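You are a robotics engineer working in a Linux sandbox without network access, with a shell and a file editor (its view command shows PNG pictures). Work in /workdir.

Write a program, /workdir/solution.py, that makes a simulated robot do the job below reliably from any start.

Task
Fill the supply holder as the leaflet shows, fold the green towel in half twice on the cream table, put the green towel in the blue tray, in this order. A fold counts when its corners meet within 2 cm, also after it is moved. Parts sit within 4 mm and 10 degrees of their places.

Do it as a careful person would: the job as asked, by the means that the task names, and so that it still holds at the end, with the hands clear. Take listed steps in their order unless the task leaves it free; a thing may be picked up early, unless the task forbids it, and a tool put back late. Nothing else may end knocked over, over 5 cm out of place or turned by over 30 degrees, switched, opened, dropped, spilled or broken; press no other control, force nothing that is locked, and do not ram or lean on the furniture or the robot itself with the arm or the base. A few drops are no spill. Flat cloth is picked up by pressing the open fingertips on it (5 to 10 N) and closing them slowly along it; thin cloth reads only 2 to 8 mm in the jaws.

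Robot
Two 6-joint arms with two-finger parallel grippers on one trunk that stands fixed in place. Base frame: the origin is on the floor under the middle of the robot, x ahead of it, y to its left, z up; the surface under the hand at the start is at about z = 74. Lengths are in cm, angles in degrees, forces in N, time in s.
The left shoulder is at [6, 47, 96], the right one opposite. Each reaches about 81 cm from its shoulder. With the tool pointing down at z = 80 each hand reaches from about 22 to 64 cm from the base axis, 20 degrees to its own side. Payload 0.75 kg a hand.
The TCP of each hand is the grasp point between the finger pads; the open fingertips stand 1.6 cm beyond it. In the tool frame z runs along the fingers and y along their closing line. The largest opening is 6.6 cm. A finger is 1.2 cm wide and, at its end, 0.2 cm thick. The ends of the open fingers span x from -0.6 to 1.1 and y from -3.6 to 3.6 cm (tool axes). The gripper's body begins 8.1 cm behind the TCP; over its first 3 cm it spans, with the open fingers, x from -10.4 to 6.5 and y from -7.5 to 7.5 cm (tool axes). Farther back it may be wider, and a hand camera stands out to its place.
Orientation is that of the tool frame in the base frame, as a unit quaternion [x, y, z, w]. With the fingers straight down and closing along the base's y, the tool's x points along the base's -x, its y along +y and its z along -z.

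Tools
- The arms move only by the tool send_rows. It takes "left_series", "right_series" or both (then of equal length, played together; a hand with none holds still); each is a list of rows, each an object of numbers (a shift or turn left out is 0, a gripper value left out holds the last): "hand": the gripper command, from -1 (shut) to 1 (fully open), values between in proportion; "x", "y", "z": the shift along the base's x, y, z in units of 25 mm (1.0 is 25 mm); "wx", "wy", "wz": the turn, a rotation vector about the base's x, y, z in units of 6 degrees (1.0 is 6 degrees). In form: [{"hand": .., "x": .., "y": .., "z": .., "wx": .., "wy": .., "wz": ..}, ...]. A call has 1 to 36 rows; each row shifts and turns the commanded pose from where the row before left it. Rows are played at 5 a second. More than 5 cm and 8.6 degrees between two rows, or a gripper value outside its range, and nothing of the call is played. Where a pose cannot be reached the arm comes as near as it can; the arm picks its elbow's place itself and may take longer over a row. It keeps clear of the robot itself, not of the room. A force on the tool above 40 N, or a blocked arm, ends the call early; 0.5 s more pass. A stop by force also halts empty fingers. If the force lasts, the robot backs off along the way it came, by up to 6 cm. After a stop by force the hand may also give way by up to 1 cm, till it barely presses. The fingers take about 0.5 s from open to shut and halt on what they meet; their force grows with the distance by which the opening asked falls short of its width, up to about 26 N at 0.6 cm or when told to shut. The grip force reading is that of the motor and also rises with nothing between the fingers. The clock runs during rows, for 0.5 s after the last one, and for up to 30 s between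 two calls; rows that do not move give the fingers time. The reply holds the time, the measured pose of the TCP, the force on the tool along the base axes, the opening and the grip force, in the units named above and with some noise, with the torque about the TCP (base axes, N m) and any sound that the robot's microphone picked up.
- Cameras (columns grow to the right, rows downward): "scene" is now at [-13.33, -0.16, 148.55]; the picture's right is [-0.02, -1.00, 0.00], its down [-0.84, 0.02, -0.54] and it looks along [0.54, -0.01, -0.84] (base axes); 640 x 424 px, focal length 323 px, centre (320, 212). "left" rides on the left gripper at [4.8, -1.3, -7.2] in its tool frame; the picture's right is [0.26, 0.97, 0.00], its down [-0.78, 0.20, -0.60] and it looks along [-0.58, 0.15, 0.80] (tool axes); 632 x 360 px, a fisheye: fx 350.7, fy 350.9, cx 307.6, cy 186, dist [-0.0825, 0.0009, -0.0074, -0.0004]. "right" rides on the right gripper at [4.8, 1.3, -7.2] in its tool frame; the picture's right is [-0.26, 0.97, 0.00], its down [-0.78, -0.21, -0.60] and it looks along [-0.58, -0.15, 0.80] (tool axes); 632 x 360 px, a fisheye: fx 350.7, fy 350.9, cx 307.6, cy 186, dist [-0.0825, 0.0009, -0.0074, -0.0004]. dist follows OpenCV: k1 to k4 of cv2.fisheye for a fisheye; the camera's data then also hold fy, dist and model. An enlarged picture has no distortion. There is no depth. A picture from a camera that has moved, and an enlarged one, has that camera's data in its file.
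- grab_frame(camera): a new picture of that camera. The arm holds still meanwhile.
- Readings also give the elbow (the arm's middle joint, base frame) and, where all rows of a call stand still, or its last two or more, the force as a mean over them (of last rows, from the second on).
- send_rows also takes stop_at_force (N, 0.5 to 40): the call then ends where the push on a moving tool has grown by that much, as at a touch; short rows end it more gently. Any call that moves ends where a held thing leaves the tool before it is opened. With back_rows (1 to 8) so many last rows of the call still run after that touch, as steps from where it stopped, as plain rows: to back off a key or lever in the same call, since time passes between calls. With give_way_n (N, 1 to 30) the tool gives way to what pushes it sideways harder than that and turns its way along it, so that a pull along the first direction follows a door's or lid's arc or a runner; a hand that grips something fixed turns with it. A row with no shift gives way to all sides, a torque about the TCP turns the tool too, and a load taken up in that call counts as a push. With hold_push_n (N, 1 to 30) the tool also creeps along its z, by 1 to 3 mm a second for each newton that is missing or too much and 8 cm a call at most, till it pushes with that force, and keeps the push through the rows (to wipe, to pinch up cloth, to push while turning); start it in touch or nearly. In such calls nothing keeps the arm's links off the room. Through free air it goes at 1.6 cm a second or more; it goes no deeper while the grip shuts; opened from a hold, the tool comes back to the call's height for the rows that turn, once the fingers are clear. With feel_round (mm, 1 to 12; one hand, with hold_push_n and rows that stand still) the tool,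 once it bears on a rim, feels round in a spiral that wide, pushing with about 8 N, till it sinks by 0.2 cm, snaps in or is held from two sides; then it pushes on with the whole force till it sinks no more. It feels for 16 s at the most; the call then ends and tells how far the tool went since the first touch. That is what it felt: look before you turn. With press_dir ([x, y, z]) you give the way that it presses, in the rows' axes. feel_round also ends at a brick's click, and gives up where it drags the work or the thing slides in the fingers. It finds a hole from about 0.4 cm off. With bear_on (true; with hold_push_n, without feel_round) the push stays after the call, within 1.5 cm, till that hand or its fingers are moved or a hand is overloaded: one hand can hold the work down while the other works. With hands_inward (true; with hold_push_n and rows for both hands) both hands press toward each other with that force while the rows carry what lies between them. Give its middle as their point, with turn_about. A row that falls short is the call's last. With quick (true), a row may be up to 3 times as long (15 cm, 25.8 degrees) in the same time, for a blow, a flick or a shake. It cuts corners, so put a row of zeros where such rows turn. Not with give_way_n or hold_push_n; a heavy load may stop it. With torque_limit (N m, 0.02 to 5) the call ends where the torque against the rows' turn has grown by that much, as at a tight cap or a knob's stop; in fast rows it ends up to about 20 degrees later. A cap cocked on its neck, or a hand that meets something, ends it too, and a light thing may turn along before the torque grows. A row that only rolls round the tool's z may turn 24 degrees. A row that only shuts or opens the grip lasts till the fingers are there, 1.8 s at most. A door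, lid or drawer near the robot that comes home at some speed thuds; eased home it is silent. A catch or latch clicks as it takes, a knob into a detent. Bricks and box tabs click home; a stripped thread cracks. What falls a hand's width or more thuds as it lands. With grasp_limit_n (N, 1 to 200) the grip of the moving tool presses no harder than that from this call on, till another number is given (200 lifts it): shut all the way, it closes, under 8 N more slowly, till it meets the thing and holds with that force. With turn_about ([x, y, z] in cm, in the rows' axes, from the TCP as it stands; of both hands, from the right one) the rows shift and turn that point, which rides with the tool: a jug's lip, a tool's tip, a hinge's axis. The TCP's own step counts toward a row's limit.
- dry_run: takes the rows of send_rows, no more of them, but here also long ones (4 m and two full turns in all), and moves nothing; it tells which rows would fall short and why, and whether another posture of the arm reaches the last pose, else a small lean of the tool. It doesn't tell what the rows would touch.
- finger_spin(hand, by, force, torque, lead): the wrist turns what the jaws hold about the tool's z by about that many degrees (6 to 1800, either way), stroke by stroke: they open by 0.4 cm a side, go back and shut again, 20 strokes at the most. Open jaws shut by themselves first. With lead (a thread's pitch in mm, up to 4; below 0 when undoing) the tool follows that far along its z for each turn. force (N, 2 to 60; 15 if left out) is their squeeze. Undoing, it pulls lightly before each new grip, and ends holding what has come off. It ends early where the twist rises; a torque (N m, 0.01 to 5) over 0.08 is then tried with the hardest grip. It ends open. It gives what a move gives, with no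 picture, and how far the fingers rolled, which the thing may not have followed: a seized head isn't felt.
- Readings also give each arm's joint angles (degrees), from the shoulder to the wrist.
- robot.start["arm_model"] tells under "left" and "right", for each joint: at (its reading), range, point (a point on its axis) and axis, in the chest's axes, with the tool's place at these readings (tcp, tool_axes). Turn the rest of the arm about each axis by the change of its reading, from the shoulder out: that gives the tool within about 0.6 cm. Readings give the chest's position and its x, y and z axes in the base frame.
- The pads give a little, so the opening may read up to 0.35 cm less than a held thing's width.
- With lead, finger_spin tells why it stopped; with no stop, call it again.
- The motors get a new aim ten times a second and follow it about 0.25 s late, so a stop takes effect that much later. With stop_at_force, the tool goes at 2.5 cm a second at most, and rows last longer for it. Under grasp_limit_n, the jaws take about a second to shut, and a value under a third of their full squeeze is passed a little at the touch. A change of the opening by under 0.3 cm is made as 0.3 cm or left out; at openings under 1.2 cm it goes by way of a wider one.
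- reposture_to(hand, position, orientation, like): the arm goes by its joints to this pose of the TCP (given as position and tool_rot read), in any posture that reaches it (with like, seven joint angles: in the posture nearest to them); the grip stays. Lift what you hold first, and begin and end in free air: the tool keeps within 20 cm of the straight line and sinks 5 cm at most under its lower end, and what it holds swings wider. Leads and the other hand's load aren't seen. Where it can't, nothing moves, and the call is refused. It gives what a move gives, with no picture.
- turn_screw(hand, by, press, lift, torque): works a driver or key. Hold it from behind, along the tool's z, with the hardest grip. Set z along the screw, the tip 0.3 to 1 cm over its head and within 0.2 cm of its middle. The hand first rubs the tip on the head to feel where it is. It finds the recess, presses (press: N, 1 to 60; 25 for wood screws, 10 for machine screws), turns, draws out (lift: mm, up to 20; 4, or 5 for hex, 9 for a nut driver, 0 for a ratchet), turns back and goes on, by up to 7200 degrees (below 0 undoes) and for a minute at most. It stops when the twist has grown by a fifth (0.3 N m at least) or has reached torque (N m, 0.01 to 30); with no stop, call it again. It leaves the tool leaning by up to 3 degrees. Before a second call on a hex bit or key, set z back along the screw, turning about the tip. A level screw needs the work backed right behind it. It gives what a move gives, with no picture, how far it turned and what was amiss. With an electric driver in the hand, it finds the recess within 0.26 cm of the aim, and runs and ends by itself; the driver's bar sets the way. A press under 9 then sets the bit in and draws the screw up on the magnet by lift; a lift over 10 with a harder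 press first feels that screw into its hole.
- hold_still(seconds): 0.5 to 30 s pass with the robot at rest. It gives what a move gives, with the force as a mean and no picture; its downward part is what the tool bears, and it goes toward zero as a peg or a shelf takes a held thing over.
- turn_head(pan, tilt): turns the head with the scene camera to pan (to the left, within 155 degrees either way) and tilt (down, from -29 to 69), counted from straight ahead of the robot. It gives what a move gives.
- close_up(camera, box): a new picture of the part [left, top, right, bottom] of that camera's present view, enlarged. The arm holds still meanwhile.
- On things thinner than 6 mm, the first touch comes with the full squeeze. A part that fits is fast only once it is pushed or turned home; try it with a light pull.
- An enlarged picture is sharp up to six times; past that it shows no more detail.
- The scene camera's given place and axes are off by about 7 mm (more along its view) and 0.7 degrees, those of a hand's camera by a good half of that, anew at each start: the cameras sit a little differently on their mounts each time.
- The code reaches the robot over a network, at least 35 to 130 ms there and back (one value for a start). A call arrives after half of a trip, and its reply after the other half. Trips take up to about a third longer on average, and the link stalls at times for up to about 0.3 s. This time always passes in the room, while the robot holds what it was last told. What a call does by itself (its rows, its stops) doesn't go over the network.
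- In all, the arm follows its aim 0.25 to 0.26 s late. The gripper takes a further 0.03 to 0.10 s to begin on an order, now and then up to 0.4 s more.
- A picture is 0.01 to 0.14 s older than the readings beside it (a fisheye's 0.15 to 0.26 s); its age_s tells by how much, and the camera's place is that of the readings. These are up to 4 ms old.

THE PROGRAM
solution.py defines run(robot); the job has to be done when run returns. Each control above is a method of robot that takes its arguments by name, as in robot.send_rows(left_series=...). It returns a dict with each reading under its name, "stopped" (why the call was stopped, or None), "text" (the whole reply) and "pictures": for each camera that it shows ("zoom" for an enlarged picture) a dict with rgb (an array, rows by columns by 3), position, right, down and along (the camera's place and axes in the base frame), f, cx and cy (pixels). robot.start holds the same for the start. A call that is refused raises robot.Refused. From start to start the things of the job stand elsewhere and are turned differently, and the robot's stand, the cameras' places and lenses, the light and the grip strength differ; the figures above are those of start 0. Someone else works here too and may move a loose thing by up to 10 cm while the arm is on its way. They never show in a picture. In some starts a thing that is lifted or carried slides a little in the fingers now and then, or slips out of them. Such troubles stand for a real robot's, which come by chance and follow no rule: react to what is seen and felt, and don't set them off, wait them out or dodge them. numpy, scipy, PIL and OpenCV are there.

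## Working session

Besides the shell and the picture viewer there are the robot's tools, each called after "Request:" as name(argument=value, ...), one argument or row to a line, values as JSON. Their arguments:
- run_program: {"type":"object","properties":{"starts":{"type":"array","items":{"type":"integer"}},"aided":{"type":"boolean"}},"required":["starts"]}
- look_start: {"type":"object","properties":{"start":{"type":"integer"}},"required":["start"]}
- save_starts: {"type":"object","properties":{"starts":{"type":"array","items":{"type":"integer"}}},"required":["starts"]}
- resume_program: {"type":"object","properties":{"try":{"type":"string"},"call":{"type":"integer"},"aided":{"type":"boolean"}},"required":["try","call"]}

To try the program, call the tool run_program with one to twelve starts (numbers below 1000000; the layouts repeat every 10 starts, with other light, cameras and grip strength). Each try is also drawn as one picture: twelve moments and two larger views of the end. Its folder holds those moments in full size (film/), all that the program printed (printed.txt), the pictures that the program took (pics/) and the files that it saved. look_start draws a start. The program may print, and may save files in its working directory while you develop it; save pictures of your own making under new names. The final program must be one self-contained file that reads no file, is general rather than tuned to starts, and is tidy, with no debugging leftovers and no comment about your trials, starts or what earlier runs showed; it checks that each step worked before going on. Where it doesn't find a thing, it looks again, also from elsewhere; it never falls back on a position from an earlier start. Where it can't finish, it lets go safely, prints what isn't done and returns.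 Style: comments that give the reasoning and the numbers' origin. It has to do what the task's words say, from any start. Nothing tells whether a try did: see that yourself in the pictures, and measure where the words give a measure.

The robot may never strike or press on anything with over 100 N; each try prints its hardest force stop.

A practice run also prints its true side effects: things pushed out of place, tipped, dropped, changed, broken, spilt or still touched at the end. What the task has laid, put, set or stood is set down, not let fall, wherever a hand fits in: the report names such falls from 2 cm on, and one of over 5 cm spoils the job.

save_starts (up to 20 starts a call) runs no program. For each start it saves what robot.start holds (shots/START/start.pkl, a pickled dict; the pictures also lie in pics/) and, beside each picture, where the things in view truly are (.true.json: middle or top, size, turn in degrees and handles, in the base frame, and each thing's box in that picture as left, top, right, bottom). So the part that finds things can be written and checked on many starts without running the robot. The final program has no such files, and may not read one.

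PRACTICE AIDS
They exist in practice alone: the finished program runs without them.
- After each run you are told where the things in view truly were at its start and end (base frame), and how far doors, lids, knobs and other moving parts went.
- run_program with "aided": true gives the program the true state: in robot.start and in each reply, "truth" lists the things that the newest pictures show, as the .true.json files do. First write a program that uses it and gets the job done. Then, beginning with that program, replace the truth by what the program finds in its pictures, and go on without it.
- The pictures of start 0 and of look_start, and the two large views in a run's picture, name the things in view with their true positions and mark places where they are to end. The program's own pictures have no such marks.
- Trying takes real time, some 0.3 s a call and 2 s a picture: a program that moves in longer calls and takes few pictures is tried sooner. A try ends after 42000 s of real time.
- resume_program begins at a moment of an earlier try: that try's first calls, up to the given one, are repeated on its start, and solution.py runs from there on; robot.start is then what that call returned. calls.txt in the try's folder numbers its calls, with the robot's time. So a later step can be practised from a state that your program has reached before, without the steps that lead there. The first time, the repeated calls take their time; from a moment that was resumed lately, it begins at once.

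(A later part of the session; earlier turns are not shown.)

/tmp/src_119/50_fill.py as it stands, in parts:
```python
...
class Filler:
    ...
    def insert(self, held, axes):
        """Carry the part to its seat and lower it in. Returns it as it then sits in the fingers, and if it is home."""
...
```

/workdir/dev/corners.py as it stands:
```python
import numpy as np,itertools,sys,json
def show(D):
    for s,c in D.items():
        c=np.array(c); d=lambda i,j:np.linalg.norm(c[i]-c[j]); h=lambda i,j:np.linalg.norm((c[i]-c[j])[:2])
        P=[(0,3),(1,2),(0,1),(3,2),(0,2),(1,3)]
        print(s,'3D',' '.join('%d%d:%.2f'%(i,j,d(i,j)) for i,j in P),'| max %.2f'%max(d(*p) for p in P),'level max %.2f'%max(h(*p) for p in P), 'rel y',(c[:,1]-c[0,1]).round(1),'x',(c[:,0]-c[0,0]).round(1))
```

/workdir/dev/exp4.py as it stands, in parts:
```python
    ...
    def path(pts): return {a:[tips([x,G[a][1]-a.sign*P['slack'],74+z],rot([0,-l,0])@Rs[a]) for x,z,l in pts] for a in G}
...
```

Request:
run_program(
  starts=[760,761,762,763,764,765,766,767,768,769,772,777],
)

```text
start 760: the program ran to its end; ended at 463 s after 349 calls; force stops 0; side effects: none; picture: runs/119_start760/film.png
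truly, at the start (base frame, cm): green wire spool middle [43.4, 43.1, 75.5], turned -92.0 degrees; red wire spool middle [40.3, 54.5, 75.5], turned -176.0 degrees; black wire spool middle [36.3, 27.5, 75.5], turned -26.0 degrees; glue bottle middle [49.8, 50.3, 77.9], turned -51.0 degrees; blue fuse jar middle [36.3, 34.7, 76.1], turned -118.0 degrees; yellow grease pot middle [34.6, 42.6, 75.6], turned 12.0 degrees; green towel middle [42.1, 2.2, 74.1], its own corners [[26.1, 21.8, 74.1], [29.5, -18.2, 74.1], [57.2, -16.9, 74.1], [53.8, 23.0, 74.1]], 100% lying open; cream table top [60.0, 1.5, 74.0], turned -90.0 degrees; towel tray top [45.0, -33.0, 74.4], turned -90.0 degrees; leaflet middle [75.4, 29.7, 87.3], turned -102.0 degrees
truly, at the end (base frame, cm): green wire spool middle [58.1, 28.7, 76.3], turned -93.0 degrees; red wire spool middle [58.1, 43.2, 76.3], turned -175.0 degrees; black wire spool middle [58.3, 35.9, 76.3], turned 13.0 degrees; glue bottle middle [52.0, 43.1, 78.7], turned -52.0 degrees; blue fuse jar middle [52.0, 36.0, 76.9], turned -120.0 degrees; yellow grease pot middle [52.0, 28.8, 76.4], turned 11.0 degrees; green towel middle [42.4, -32.4, 75.1], its own corners [[33.4, -38.6, 74.6], [32.3, -37.6, 76.3], [32.9, -37.4, 75.8], [34.6, -38.2, 74.5]], 26% lying open; cream table top [60.0, 1.5, 74.0], turned -90.0 degrees; towel tray top [45.2, -32.4, 74.4], turned -92.0 degrees; blue tray middle [45.2, -32.4, 75.7], turned -92.0 degrees
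All done.

start 761: the program ran to its end; ended at 471 s after 348 calls; force stops 0; side effects: none; picture: runs/119_start761/film.png
truly, at the start (base frame, cm): green wire spool middle [42.2, 47.9, 75.5], turned -106.0 degrees; red wire spool middle [43.5, 39.5, 75.5], turned 169.0 degrees; black wire spool middle [41.1, 29.8, 75.5], turned 156.0 degrees; glue bottle middle [32.7, 34.9, 77.9], turned -107.0 degrees; blue fuse jar middle [29.2, 43.0, 76.1], turned 176.0 degrees; yellow grease pot middle [32.2, 53.2, 75.6], turned 138.0 degrees; green towel middle [50.4, 0.6, 74.1], its own corners [[35.0, 20.6, 74.1], [37.2, -19.4, 74.1], [64.9, -19.0, 74.1], [62.7, 21.1, 74.1]], 100% lying open; cream table top [60.0, 1.5, 74.0], turned -90.0 degrees; towel tray top [45.0, -33.0, 74.4], turned -90.0 degrees; blue tray middle [45.0, -33.0, 75.7], turned -90.0 degrees
truly, at the end (base frame, cm): green wire spool middle [58.1, 28.7, 76.3], turned -107.0 degrees; red wire spool middle [58.3, 43.2, 76.3], turned 168.0 degrees; black wire spool middle [58.1, 36.0, 76.3], turned 155.0 degrees; glue bottle middle [52.1, 43.1, 78.7], turned -104.0 degrees; blue fuse jar middle [52.0, 35.9, 76.9], turned 175.0 degrees; yellow grease pot middle [52.0, 28.7, 76.4], turned 139.0 degrees; green towel middle [41.8, -32.7, 74.8], its own corners [[32.1, -38.8, 74.5], [32.1, -38.8, 74.7], [33.0, -39.3, 75.9], [32.5, -38.6, 74.5]], 28% lying open; cream table top [60.0, 1.5, 74.0], turned -90.0 degrees; towel tray top [44.9, -32.6, 74.4], turned -91.0 degrees; blue tray middle [44.9, -32.6, 75.7], turned -91.0 degrees
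All done.

start 762: the program ran to its end; ended at 496 s after 367 calls; force stops 0; side effects: none; picture: runs/119_start762/film.png
truly, at the start (base frame, cm): green wire spool middle [55.9, 51.4, 75.5], turned 69.0 degrees; red wire spool middle [49.5, 28.3, 75.5], turned -66.0 degrees; black wire spool middle [38.4, 42.5, 75.5], turned -151.0 degrees; glue bottle middle [38.4, 33.8, 77.9], turned 65.0 degrees; blue fuse jar middle [33.7, 53.8, 76.1], turned 80.0 degrees; yellow grease pot middle [43.2, 53.1, 75.6], turned -28.0 degrees; green towel middle [51.9, 0.5, 74.1], its own corners [[34.6, 18.9, 74.1], [40.8, -20.8, 74.1], [68.3, -17.5, 74.1], [62.1, 22.1, 74.1]], 100% lying open; cream table top [65.0, 1.5, 74.0], turned -90.0 degrees; towel tray top [50.0, -33.0, 74.4], turned -90.0 degrees; blue tray middle [50.0, -33.0, 75.7], turned -90.0 degrees
truly, at the end (base frame, cm): green wire spool middle [63.1, 28.8, 76.3], turned 72.0 degrees; red wire spool middle [63.3, 43.1, 76.3], turned -67.0 degrees; black wire spool middle [63.2, 35.9, 76.3], turned -143.0 degrees; glue bottle middle [57.0, 43.3, 78.7], turned 65.0 degrees; blue fuse jar middle [57.0, 35.9, 76.9], turned 80.0 degrees; yellow grease pot middle [57.0, 28.7, 76.4], turned -29.0 degrees; green towel middle [46.4, -32.5, 74.8], its own corners [[36.6, -38.4, 74.6], [36.6, -38.5, 74.8], [37.3, -38.8, 75.8], [36.9, -38.1, 74.5]], 26% lying open; cream table top [65.0, 1.5, 74.0], turned -90.0 degrees; towel tray top [49.3, -32.5, 74.4], turned -91.0 degrees; blue tray middle [49.3, -32.5, 75.7], turned -91.0 degrees
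All done.

start 763: the program ran to its end; ended at 494 s after 349 calls; force stops 0; side effects: none; picture: runs/119_start763/film.png
truly, at the start (base frame, cm): green wire spool middle [32.6, 54.3, 75.5], turned -175.0 degrees; red wire spool middle [37.7, 35.2, 75.5], turned -91.0 degrees; black wire spool middle [39.2, 27.9, 75.5], turned 89.0 degrees; glue bottle middle [47.2, 51.1, 77.9], turned -42.0 degrees; blue fuse jar middle [44.4, 42.1, 76.1], turned -132.0 degrees; yellow grease pot middle [30.3, 42.2, 75.6], turned -99.0 degrees; green towel middle [46.2, -1.3, 74.1], its own corners [[30.3, 18.4, 74.1], [33.5, -21.6, 74.1], [61.2, -20.5, 74.1], [58.0, 19.5, 74.1]], 100% lying open; cream table top [60.0, 1.5, 74.0], turned -90.0 degrees; towel tray top [45.0, -33.0, 74.4], turned -90.0 degrees; blue tray middle [45.0, -33.0, 75.7], turned -90.0 degrees
truly, at the end (base frame, cm): green wire spool middle [58.3, 28.8, 76.3], turned -175.0 degrees; red wire spool middle [58.3, 43.3, 76.3], turned -103.0 degrees; black wire spool middle [58.3, 36.0, 76.3], turned 88.0 degrees; glue bottle middle [52.0, 43.1, 78.7], turned -42.0 degrees; blue fuse jar middle [52.0, 35.9, 76.9], turned -132.0 degrees; yellow grease pot middle [52.0, 28.9, 76.4], turned -99.0 degrees; green towel middle [42.1, -32.5, 74.9], its own corners [[32.4, -38.3, 74.6], [32.7, -38.3, 74.9], [32.9, -38.2, 75.7], [32.4, -38.0, 74.5]], 26% lying open; cream table top [60.0, 1.5, 74.0], turned -90.0 degrees; towel tray top [45.0, -32.6, 74.4], turned -91.0 degrees; blue tray middle [45.0, -32.6, 75.7], turned -91.0 degrees
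All done.

start 764: the program ran to its end; ended at 483 s after 349 calls; force stops 0; side effects: none; picture: runs/119_start764/film.png
truly, at the start (base frame, cm): green wire spool middle [44.1, 29.9, 75.5], turned 84.0 degrees; red wire spool middle [34.8, 27.6, 75.5], turned 148.0 degrees; black wire spool middle [34.0, 43.8, 75.5], turned 72.0 degrees; glue bottle middle [42.9, 53.7, 77.9], turned -149.0 degrees; blue fuse jar middle [55.1, 51.4, 76.1], turned 86.0 degrees; yellow grease pot middle [30.4, 36.1, 75.6], turned 148.0 degrees; green towel middle [47.6, -1.1, 74.1], its own corners [[31.8, 18.6, 74.1], [34.8, -21.4, 74.1], [62.5, -20.4, 74.1], [59.5, 19.6, 74.1]], 100% lying open; cream table top [60.0, 1.5, 74.0], turned -90.0 degrees; towel tray top [45.0, -33.0, 74.4], turned -90.0 degrees; blue tray middle [45.0, -33.0, 75.7], turned -90.0 degrees
truly, at the end (base frame, cm): green wire spool middle [58.3, 28.8, 76.3], turned 83.0 degrees; red wire spool middle [58.3, 43.2, 76.3], turned 147.0 degrees; black wire spool middle [58.3, 36.0, 76.3], turned 72.0 degrees; glue bottle middle [52.0, 43.2, 78.7], turned -148.0 degrees; blue fuse jar middle [51.9, 36.0, 76.9], turned 86.0 degrees; yellow grease pot middle [52.1, 28.6, 76.4], turned 148.0 degrees; green towel middle [42.3, -33.1, 74.8], its own corners [[32.4, -38.7, 74.5], [32.4, -38.5, 74.9], [33.0, -38.7, 76.2], [32.7, -38.4, 74.5]], 27% lying open; cream table top [60.0, 1.5, 74.0], turned -90.0 degrees; towel tray top [45.1, -32.6, 74.4], turned -91.0 degrees; blue tray middle [45.1, -32.6, 75.7], turned -91.0 degrees
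All done.

start 765: the program ran to its end; ended at 510 s after 352 calls; force stops 0; side effects: none; picture: runs/119_start765/film.png
truly, at the start (base frame, cm): green wire spool middle [48.8, 53.8, 75.5], turned -96.0 degrees; red wire spool middle [43.6, 30.4, 75.5], turned 112.0 degrees; black wire spool middle [36.6, 29.2, 75.5], turned -179.0 degrees; glue bottle middle [39.0, 47.2, 77.9], turned -130.0 degrees; blue fuse jar middle [27.7, 30.0, 76.1], turned -71.0 degrees; yellow grease pot middle [38.2, 39.0, 75.6], turned 31.0 degrees; green towel middle [50.7, 0.0, 74.1], its own corners [[35.8, 20.4, 74.1], [37.0, -19.7, 74.1], [64.7, -19.9, 74.1], [63.5, 20.2, 74.1]], 100% lying open; cream table top [60.0, 1.5, 74.0], turned -90.0 degrees; towel tray top [45.0, -33.0, 74.4], turned -90.0 degrees; blue tray middle [45.0, -33.0, 75.7], turned -90.0 degrees
truly, at the end (base frame, cm): green wire spool middle [58.3, 28.7, 76.3], turned -97.0 degrees; red wire spool middle [58.3, 43.2, 76.3], turned 111.0 degrees; black wire spool middle [58.2, 35.9, 76.3], turned 180.0 degrees; glue bottle middle [52.0, 43.3, 78.7], turned -130.0 degrees; blue fuse jar middle [52.0, 35.9, 76.9], turned -74.0 degrees; yellow grease pot middle [52.0, 28.6, 76.4], turned 31.0 degrees; green towel middle [42.2, -32.2, 74.8], its own corners [[32.4, -38.1, 74.6], [32.4, -37.7, 74.8], [32.9, -37.7, 75.9], [32.4, -37.6, 74.5]], 26% lying open; cream table top [60.0, 1.5, 74.0], turned -90.0 degrees; towel tray top [45.1, -32.4, 74.4], turned -91.0 degrees; blue tray middle [45.1, -32.4, 75.7], turned -91.0 degrees
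All done.

start 766: the program ran to its end; ended at 579 s after 415 calls; force stops 0; side effects: none; picture: runs/119_start766/film.png
truly, at the start (base frame, cm): green wire spool middle [37.5, 50.0, 75.5], turned 9.0 degrees; red wire spool middle [33.7, 41.1, 75.5], turned 110.0 degrees; black wire spool middle [39.0, 30.3, 75.5], turned -22.0 degrees; glue bottle middle [30.3, 33.9, 77.9], turned 122.0 degrees; blue fuse jar middle [26.6, 51.8, 76.1], turned -160.0 degrees; yellow grease pot middle [26.1, 41.6, 75.6], turned 119.0 degrees; green towel middle [43.9, 1.6, 74.1], its own corners [[30.1, 22.7, 74.1], [29.3, -17.4, 74.1], [57.0, -19.0, 74.1], [57.8, 21.1, 74.1]], 100% lying open; cream table top [55.0, 1.5, 74.0], turned -90.0 degrees; towel tray top [40.0, -33.0, 74.4], turned -90.0 degrees; blue tray middle [40.0, -33.0, 75.7], turned -90.0 degrees
truly, at the end (base frame, cm): green wire spool middle [53.2, 28.8, 76.3], turned 10.0 degrees; red wire spool middle [53.3, 43.3, 76.3], turned 109.0 degrees; black wire spool middle [53.1, 35.9, 76.3], turned -17.0 degrees; glue bottle middle [47.0, 43.3, 78.7], turned 163.0 degrees; blue fuse jar middle [47.0, 35.9, 76.9], turned -161.0 degrees; yellow grease pot middle [47.0, 28.7, 76.4], turned 119.0 degrees; green towel middle [37.6, -32.5, 74.8], its own corners [[27.3, -38.5, 74.5], [27.4, -37.8, 75.0], [28.0, -38.1, 75.8], [28.1, -38.2, 74.5]], 26% lying open; cream table top [55.0, 1.5, 74.0], turned -90.0 degrees; towel tray top [40.1, -32.5, 74.4], turned -91.0 degrees; blue tray middle [40.1, -32.5, 75.7], turned -91.0 degrees
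Setback: the black spool is not in the fingers.
All done.

start 767: the program ran to its end; ended at 480 s after 350 calls; force stops 0; side effects: none; picture: runs/119_start767/film.png
truly, at the start (base frame, cm): green wire spool middle [46.6, 47.4, 75.5], turned 171.0 degrees; red wire spool middle [42.5, 29.0, 75.5], turned -100.0 degrees; black wire spool middle [51.5, 30.7, 75.5], turned -166.0 degrees; glue bottle middle [49.1, 37.0, 77.9], turned -175.0 degrees; blue fuse jar middle [42.7, 37.4, 76.1], turned 32.0 degrees; yellow grease pot middle [62.8, 51.9, 75.6], turned 32.0 degrees; green towel middle [52.9, -1.1, 74.1], its own corners [[37.3, 18.7, 74.1], [40.0, -21.3, 74.1], [67.6, -20.5, 74.1], [65.0, 19.5, 74.1]], 100% lying open; cream table top [70.0, 1.5, 74.0], turned -90.0 degrees; towel tray top [55.0, -33.0, 74.4], turned -90.0 degrees; blue tray middle [55.0, -33.0, 75.7], turned -90.0 degrees
truly, at the end (base frame, cm): green wire spool middle [68.2, 28.8, 76.3], turned 173.0 degrees; red wire spool middle [68.3, 43.2, 76.3], turned -101.0 degrees; black wire spool middle [68.3, 35.9, 76.3], turned -133.0 degrees; glue bottle middle [62.0, 43.1, 78.7], turned -176.0 degrees; blue fuse jar middle [62.0, 36.0, 76.9], turned 32.0 degrees; yellow grease pot middle [62.0, 28.8, 76.4], turned 31.0 degrees; green towel middle [53.0, -32.2, 74.8], its own corners [[42.8, -37.6, 74.5], [42.8, -37.6, 74.7], [43.4, -38.0, 75.9], [43.5, -37.5, 74.5]], 27% lying open; cream table top [70.0, 1.5, 74.0], turned -90.0 degrees; towel tray top [55.5, -32.6, 74.4], turned -91.0 degrees
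All done.

start 768: the program ran to its end; ended at 471 s after 352 calls; force stops 0; side effects: none; picture: runs/119_start768/film.png
truly, at the start (base frame, cm): green wire spool middle [39.7, 51.2, 75.5], turned 84.0 degrees; red wire spool middle [38.2, 42.1, 75.5], turned 133.0 degrees; black wire spool middle [41.4, 32.9, 75.5], turned 86.0 degrees; glue bottle middle [31.3, 30.3, 77.9], turned 83.0 degrees; blue fuse jar middle [29.2, 47.0, 76.1], turned -40.0 degrees; yellow grease pot middle [50.6, 53.5, 75.6], turned 106.0 degrees; green towel middle [48.8, 1.0, 74.1], its own corners [[30.9, 18.8, 74.1], [38.3, -20.6, 74.1], [65.7, -16.5, 74.1], [58.3, 22.9, 74.1]], 100% lying open; cream table top [60.0, 1.5, 74.0], turned -90.0 degrees; towel tray top [45.0, -33.0, 74.4], turned -90.0 degrees; blue tray middle [45.0, -33.0, 75.7], turned -90.0 degrees; leaflet middle [74.4, 31.2, 87.3], turned -90.0 degrees
truly, at the end (base frame, cm): green wire spool middle [58.3, 28.8, 76.3], turned 84.0 degrees; red wire spool middle [58.3, 43.2, 76.3], turned 133.0 degrees; black wire spool middle [58.3, 36.0, 76.3], turned 85.0 degrees; glue bottle middle [52.1, 43.2, 78.7], turned 82.0 degrees; blue fuse jar middle [52.0, 35.9, 76.9], turned -40.0 degrees; yellow grease pot middle [51.8, 28.8, 76.4], turned 107.0 degrees; green towel middle [41.9, -33.7, 74.8], its own corners [[32.2, -40.5, 74.6], [32.2, -39.8, 74.8], [33.4, -40.4, 75.4], [32.6, -40.0, 74.5]], 28% lying open; cream table top [60.0, 1.5, 74.0], turned -90.0 degrees; towel tray top [45.0, -32.7, 74.4], turned -91.0 degrees; blue tray middle [45.0, -32.7, 75.7], turned -91.0 degrees
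All done.

start 769: the program ran to its end; ended at 504 s after 356 calls; force stops 0; side effects: none; picture: runs/119_start769/film.png
truly, at the start (base frame, cm): green wire spool middle [34.6, 45.2, 75.5], turned -155.0 degrees; red wire spool middle [45.6, 41.2, 75.5], turned 103.0 degrees; black wire spool middle [43.0, 30.4, 75.5], turned 171.0 degrees; glue bottle middle [30.0, 38.4, 77.9], turned 22.0 degrees; blue fuse jar middle [39.7, 55.9, 76.1], turned 141.0 degrees; yellow grease pot middle [34.3, 28.7, 75.6], turned -28.0 degrees; green towel middle [44.9, -0.4, 74.1], its own corners [[27.9, 18.3, 74.1], [33.4, -21.4, 74.1], [60.9, -18.7, 74.1], [55.5, 21.0, 74.1]], 100% lying open; cream table top [60.0, 1.5, 74.0], turned -90.0 degrees; towel tray top [45.0, -33.0, 74.4], turned -90.0 degrees
truly, at the end (base frame, cm): green wire spool middle [58.2, 28.8, 76.3], turned -155.0 degrees; red wire spool middle [58.3, 43.2, 76.3], turned 103.0 degrees; black wire spool middle [58.1, 36.0, 76.3], turned 171.0 degrees; glue bottle middle [52.0, 43.3, 78.7], turned 21.0 degrees; blue fuse jar middle [52.0, 36.0, 76.9], turned 141.0 degrees; yellow grease pot middle [51.9, 28.9, 76.4], turned -28.0 degrees; green towel middle [42.2, -32.0, 74.8], its own corners [[32.3, -37.4, 74.5], [32.3, -37.4, 74.9], [32.8, -38.0, 75.9], [32.6, -37.1, 74.5]], 27% lying open; cream table top [60.0, 1.5, 74.0], turned -90.0 degrees; towel tray top [45.0, -32.6, 74.4], turned -91.0 degrees; blue tray middle [45.0, -32.6, 75.7], turned -91.0 degrees
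All done.

start 772: the program ran to its end; ended at 471 s after 351 calls; force stops 0; side effects: none; picture: runs/119_start772/film.png
truly, at the start (base frame, cm): green wire spool middle [55.9, 51.4, 75.5], turned 69.0 degrees; red wire spool middle [49.5, 28.3, 75.5], turned -66.0 degrees; black wire spool middle [38.4, 42.5, 75.5], turned -151.0 degrees; glue bottle middle [38.4, 33.8, 77.9], turned 65.0 degrees; blue fuse jar middle [33.7, 53.8, 76.1], turned 80.0 degrees; yellow grease pot middle [43.2, 53.1, 75.6], turned -28.0 degrees; green towel middle [51.9, 0.5, 74.1], its own corners [[34.6, 18.9, 74.1], [40.8, -20.8, 74.1], [68.3, -17.5, 74.1], [62.1, 22.1, 74.1]], 100% lying open; cream table top [65.0, 1.5, 74.0], turned -90.0 degrees; towel tray top [50.0, -33.0, 74.4], turned -90.0 degrees; blue tray middle [50.0, -33.0, 75.7], turned -90.0 degrees
truly, at the end (base frame, cm): green wire spool middle [63.2, 28.8, 76.3], turned 71.0 degrees; red wire spool middle [63.3, 43.2, 76.3], turned -68.0 degrees; black wire spool middle [63.3, 35.9, 76.3], turned -154.0 degrees; glue bottle middle [57.0, 43.2, 78.7], turned 65.0 degrees; blue fuse jar middle [57.1, 35.9, 76.9], turned 80.0 degrees; yellow grease pot middle [57.0, 28.7, 76.4], turned -28.0 degrees; green towel middle [47.0, -32.4, 74.8], its own corners [[37.2, -38.5, 74.5], [37.2, -37.9, 74.7], [38.1, -38.5, 76.2], [37.4, -38.1, 74.5]], 27% lying open; cream table top [65.0, 1.5, 74.0], turned -90.0 degrees; towel tray top [49.9, -32.5, 74.4], turned -91.0 degrees
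All done.

start 777: the program ran to its end; ended at 504 s after 347 calls; force stops 0; side effects: none; picture: runs/119_start777/film.png
truly, at the start (base frame, cm): green wire spool middle [46.6, 47.4, 75.5], turned 171.0 degrees; red wire spool middle [42.5, 29.0, 75.5], turned -100.0 degrees; black wire spool middle [51.5, 30.7, 75.5], turned -166.0 degrees; glue bottle middle [49.1, 37.0, 77.9], turned -175.0 degrees; blue fuse jar middle [42.7, 37.4, 76.1], turned 32.0 degrees; yellow grease pot middle [62.8, 51.9, 75.6], turned 32.0 degrees; green towel middle [52.9, -1.1, 74.1], its own corners [[37.3, 18.7, 74.1], [40.0, -21.3, 74.1], [67.6, -20.5, 74.1], [65.0, 19.5, 74.1]], 100% lying open; cream table top [70.0, 1.5, 74.0], turned -90.0 degrees; towel tray top [55.0, -33.0, 74.4], turned -90.0 degrees; blue tray middle [55.0, -33.0, 75.7], turned -90.0 degrees
truly, at the end (base frame, cm): green wire spool middle [68.3, 28.7, 76.3], turned 170.0 degrees; red wire spool middle [68.3, 43.2, 76.3], turned -101.0 degrees; black wire spool middle [68.2, 35.9, 76.3], turned -128.0 degrees; glue bottle middle [62.0, 43.2, 78.7], turned -175.0 degrees; blue fuse jar middle [62.0, 36.0, 76.9], turned 32.0 degrees; yellow grease pot middle [62.0, 28.7, 76.4], turned 33.0 degrees; green towel middle [52.9, -33.2, 74.8], its own corners [[43.0, -39.5, 74.7], [43.3, -38.9, 74.8], [43.8, -39.1, 75.7], [43.2, -38.7, 74.5]], 27% lying open; cream table top [70.0, 1.5, 74.0], turned -90.0 degrees; towel tray top [55.8, -32.4, 74.4], turned -91.0 degrees
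All done.
```

```bash
cd /workdir; python3 - <<'EOF'
import sys; sys.path.insert(0,'dev')
from corners import show
show({760:[[33.4, -38.6, 74.6], [32.3, -37.6, 76.3], [32.9, -37.4, 75.8], [34.6, -38.2, 74.5]],
761:[[32.1, -38.8, 74.5], [32.1, -38.8, 74.7], [33.0, -39.3, 75.9], [32.5, -38.6, 74.5]],
762:[[36.6, -38.4, 74.6], [36.6, -38.5, 74.8], [37.3, -38.8, 75.8], [36.9, -38.1, 74.5]],
763:[[32.4, -38.3, 74.6], [32.7, -38.3, 74.9], [32.9, -38.2, 75.7], [32.4, -38.0, 74.5]],
764:[[32.4, -38.7, 74.5], [32.4, -38.5, 74.9], [33.0, -38.7, 76.2], [32.7, -38.4, 74.5]],
765:[[32.4, -38.1, 74.6], [32.4, -37.7, 74.8], [32.9, -37.7, 75.9], [32.4, -37.6, 74.5]],
766:[[27.3, -38.5, 74.5], [27.4, -37.8, 75.0], [28.0, -38.1, 75.8], [28.1, -38.2, 74.5]],
767:[[42.8, -37.6, 74.5], [42.8, -37.6, 74.7], [43.4, -38.0, 75.9], [43.5, -37.5, 74.5]],
768:[[32.2, -40.5, 74.6], [32.2, -39.8, 74.8], [33.4, -40.4, 75.4], [32.6, -40.0, 74.5]],
769:[[32.3, -37.4, 74.5], [32.3, -37.4, 74.9], [32.8, -38.0, 75.9], [32.6, -37.1, 74.5]],
772:[[37.2, -38.5, 74.5], [37.2, -37.9, 74.7], [38.1, -38.5, 76.2], [37.4, -38.1, 74.5]],
777:[[43.0, -39.5, 74.7], [43.3, -38.9, 74.8], [43.8, -39.1, 75.7], [43.2, -38.7, 74.5]]})
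EOF
python3 dev/t18.py 119
```

```text
760 3D 03:1.27 12:0.81 01:2.26 32:2.28 02:1.77 13:2.98 | max 2.98 level max 2.38 rel y [0.  1.  1.2 0.4] x [ 0.  -1.1 -0.5  1.2]
761 3D 03:0.45 12:1.58 01:0.20 32:1.64 02:1.74 13:0.49 | max 1.74 level max 1.03 rel y [ 0.   0.  -0.5  0.2] x [0.  0.  0.9 0.4]
762 3D 03:0.44 12:1.26 01:0.22 32:1.53 02:1.45 13:0.58 | max 1.53 level max 0.81 rel y [ 0.  -0.1 -0.4  0.3] x [0.  0.  0.7 0.3]
763 3D 03:0.32 12:0.83 01:0.42 32:1.32 02:1.21 13:0.58 | max 1.32 level max 0.54 rel y [0.  0.  0.1 0.3] x [0.  0.3 0.5 0. ]
764 3D 03:0.42 12:1.45 01:0.45 32:1.75 02:1.80 13:0.51 | max 1.80 level max 0.63 rel y [0.  0.2 0.  0.3] x [0.  0.  0.6 0.3]
765 3D 03:0.51 12:1.21 01:0.45 32:1.49 02:1.45 13:0.32 | max 1.49 level max 0.64 rel y [0.  0.4 0.4 0.5] x [0.  0.  0.5 0. ]
766 3D 03:0.85 12:1.04 01:0.87 32:1.31 02:1.53 13:0.95 | max 1.53 level max 0.85 rel y [0.  0.7 0.4 0.3] x [0.  0.1 0.7 0.8]
767 3D 03:0.71 12:1.40 01:0.20 32:1.49 02:1.57 13:0.73 | max 1.57 level max 0.72 rel y [ 0.   0.  -0.4  0.1] x [0.  0.  0.6 0.7]
768 3D 03:0.65 12:1.47 01:0.73 32:1.27 02:1.45 13:0.54 | max 1.47 level max 1.34 rel y [0.  0.7 0.1 0.5] x [0.  0.  1.2 0.4]
769 3D 03:0.42 12:1.27 01:0.40 32:1.68 02:1.60 13:0.58 | max 1.68 level max 0.92 rel y [ 0.   0.  -0.6  0.3] x [0.  0.  0.5 0.3]
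772 3D 03:0.45 12:1.85 01:0.63 32:1.88 02:1.92 13:0.35 | max 1.92 level max 1.08 rel y [0.  0.6 0.  0.4] x [0.  0.  0.9 0.2]
777 3D 03:0.85 12:1.05 01:0.68 32:1.40 02:1.34 13:0.37 | max 1.40 level max 0.89 rel y [0.  0.6 0.4 0.8] x [0.  0.3 0.8 0.2]
760 gap 4.2 end 24.8 top 5.1 | top-gap 0.9 end-top 19.8 | planned after 1.2 | moved 3.7 of 3.9 real after 1.3
761 gap 2.7 end 23.4 top 3.9 | top-gap 1.2 end-top 19.5 | planned after 1.5 | moved 3.1 of 2.4 real after 0.8
762 gap 3.1 end 23.1 top 3.7 | top-gap 0.6 end-top 19.4 | planned after 0.9 | moved 3.2 of 2.8 real after 0.5
763 gap 2.9 end 23.2 top 3.8 | top-gap 0.8 end-top 19.5 | planned after 1.1 | moved 3.0 of 2.6 real after 0.8
764 gap 3.8 end 23.7 top 4.1 | top-gap 0.3 end-top 19.5 | planned after 0.6 | moved 3.5 of 3.5 real after 0.7
765 gap 4.2 end 24.1 top 4.5 | top-gap 0.3 end-top 19.6 | planned after 0.6 | moved 3.8 of 3.9 real after 0.7
766 gap 3.7 end 23.6 top 3.9 | top-gap 0.2 end-top 19.6 | planned after 0.5 | moved 3.0 of 3.4 real after 1.0
767 gap 4.2 end 24.3 top 4.6 | top-gap 0.4 end-top 19.7 | planned after 0.7 | moved 3.7 of 3.9 real after 0.9
768 gap 2.5 end 22.8 top 3.5 | top-gap 1.0 end-top 19.4 | planned after 1.3 | moved 2.8 of 2.2 real after 0.6
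769 gap 3.9 end 24.2 top 4.7 | top-gap 0.8 end-top 19.5 | planned after 1.1 | moved 3.9 of 3.6 real after 0.8
772 gap 3.6 end 23.6 top 4.3 | top-gap 0.6 end-top 19.3 | planned after 0.9 | moved 3.3 of 3.3 real after 0.9
777 gap 3.7 end 23.3 top 3.9 | top-gap 0.2 end-top 19.4 | planned after 0.5 | moved 3.1 of 3.4 real after 0.8
```

View /tmp/m.png

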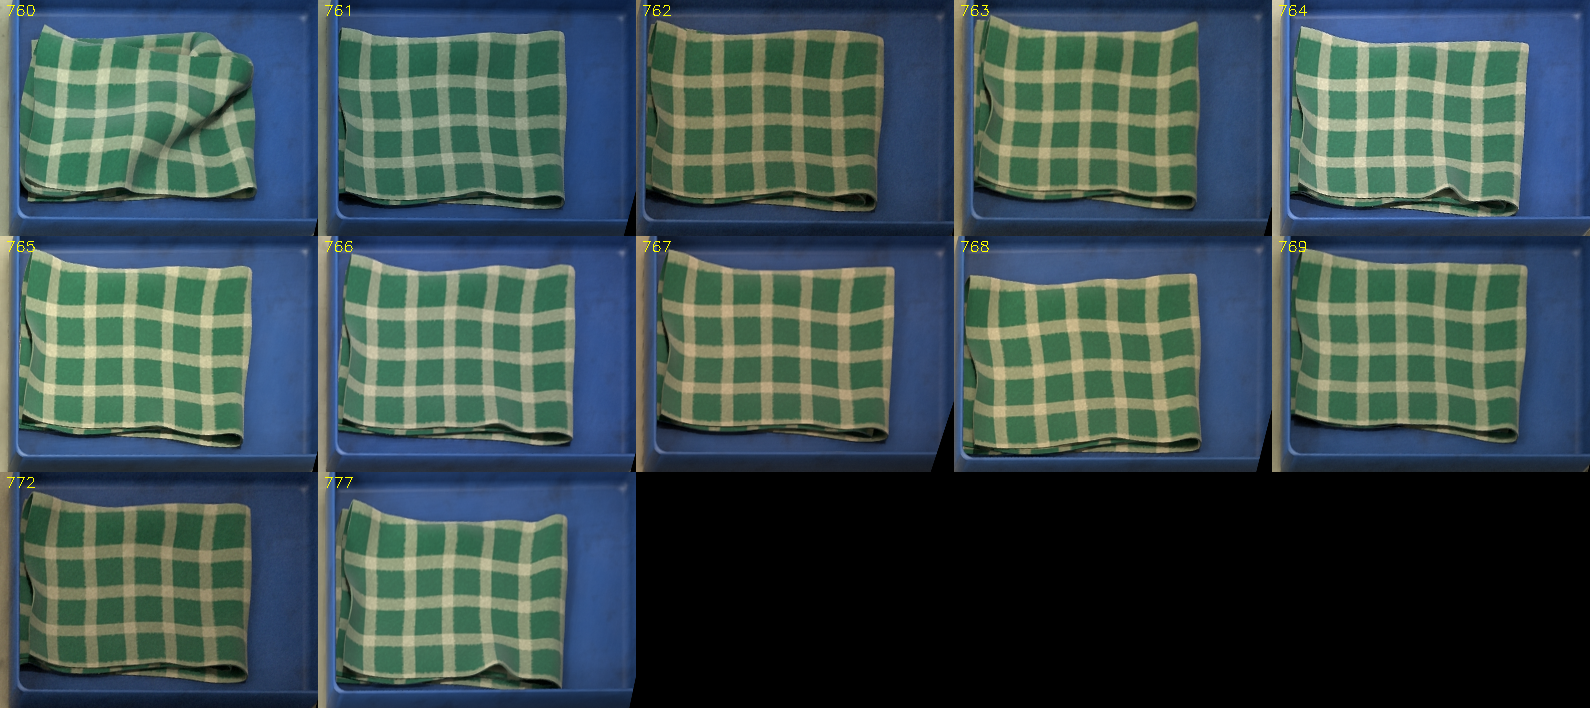

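```bash
cd /workdir; cmp solution.py dev/final_119.py && echo same; ls runs | tail -14; cat runs/119_start760/printed.txt | cut -c1-220 | tail -40; ls runs/119_start760/pics | tail -60; wc -l src/* solution.py
```

```text
same
117_start662
118_start662
119_start760
119_start761
119_start762
119_start763
119_start764
119_start765
119_start766
119_start767
119_start768
119_start769
119_start772
119_start777
All done.
295_zoom.json
295_zoom.png
296_zoom.json
296_zoom.png
299_right.json
299_right.png
302_right.json
302_right.png
303_zoom.json
303_zoom.png
310_zoom.json
310_zoom.png
311_zoom.json
311_zoom.png
312_zoom.json
312_zoom.png
313_zoom.json
313_zoom.png
321_zoom.json
321_zoom.png
330_zoom.json
330_zoom.png
339_zoom.json
339_zoom.png
350_zoom.json
350_zoom.png
351_zoom.json
351_zoom.png
352_zoom.json
352_zoom.png
360_zoom.json
360_zoom.png
361_zoom.json
361_zoom.png
362_zoom.json
362_zoom.png
363_zoom.json
363_zoom.png
370_zoom.json
370_zoom.png
371_zoom.json
371_zoom.png
374_right.json
374_right.png
377_right.json
377_right.png
378_zoom.json
378_zoom.png
385_zoom.json
385_zoom.png
386_zoom.json
386_zoom.png
388_zoom.json
388_zoom.png
389_zoom.json
389_zoom.png
390_zoom.json
390_zoom.png
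391_zoom.json
391_zoom.png
   142 src/10_geometry.py
   364 src/15_things.py
   321 src/20_robot.py
   131 src/30_calib.py
   264 src/40_survey.py
   448 src/50_fill.py
   502 src/60_cloth.py
    37 src/90_main.py
  2136 solution.py
  4345 total
```

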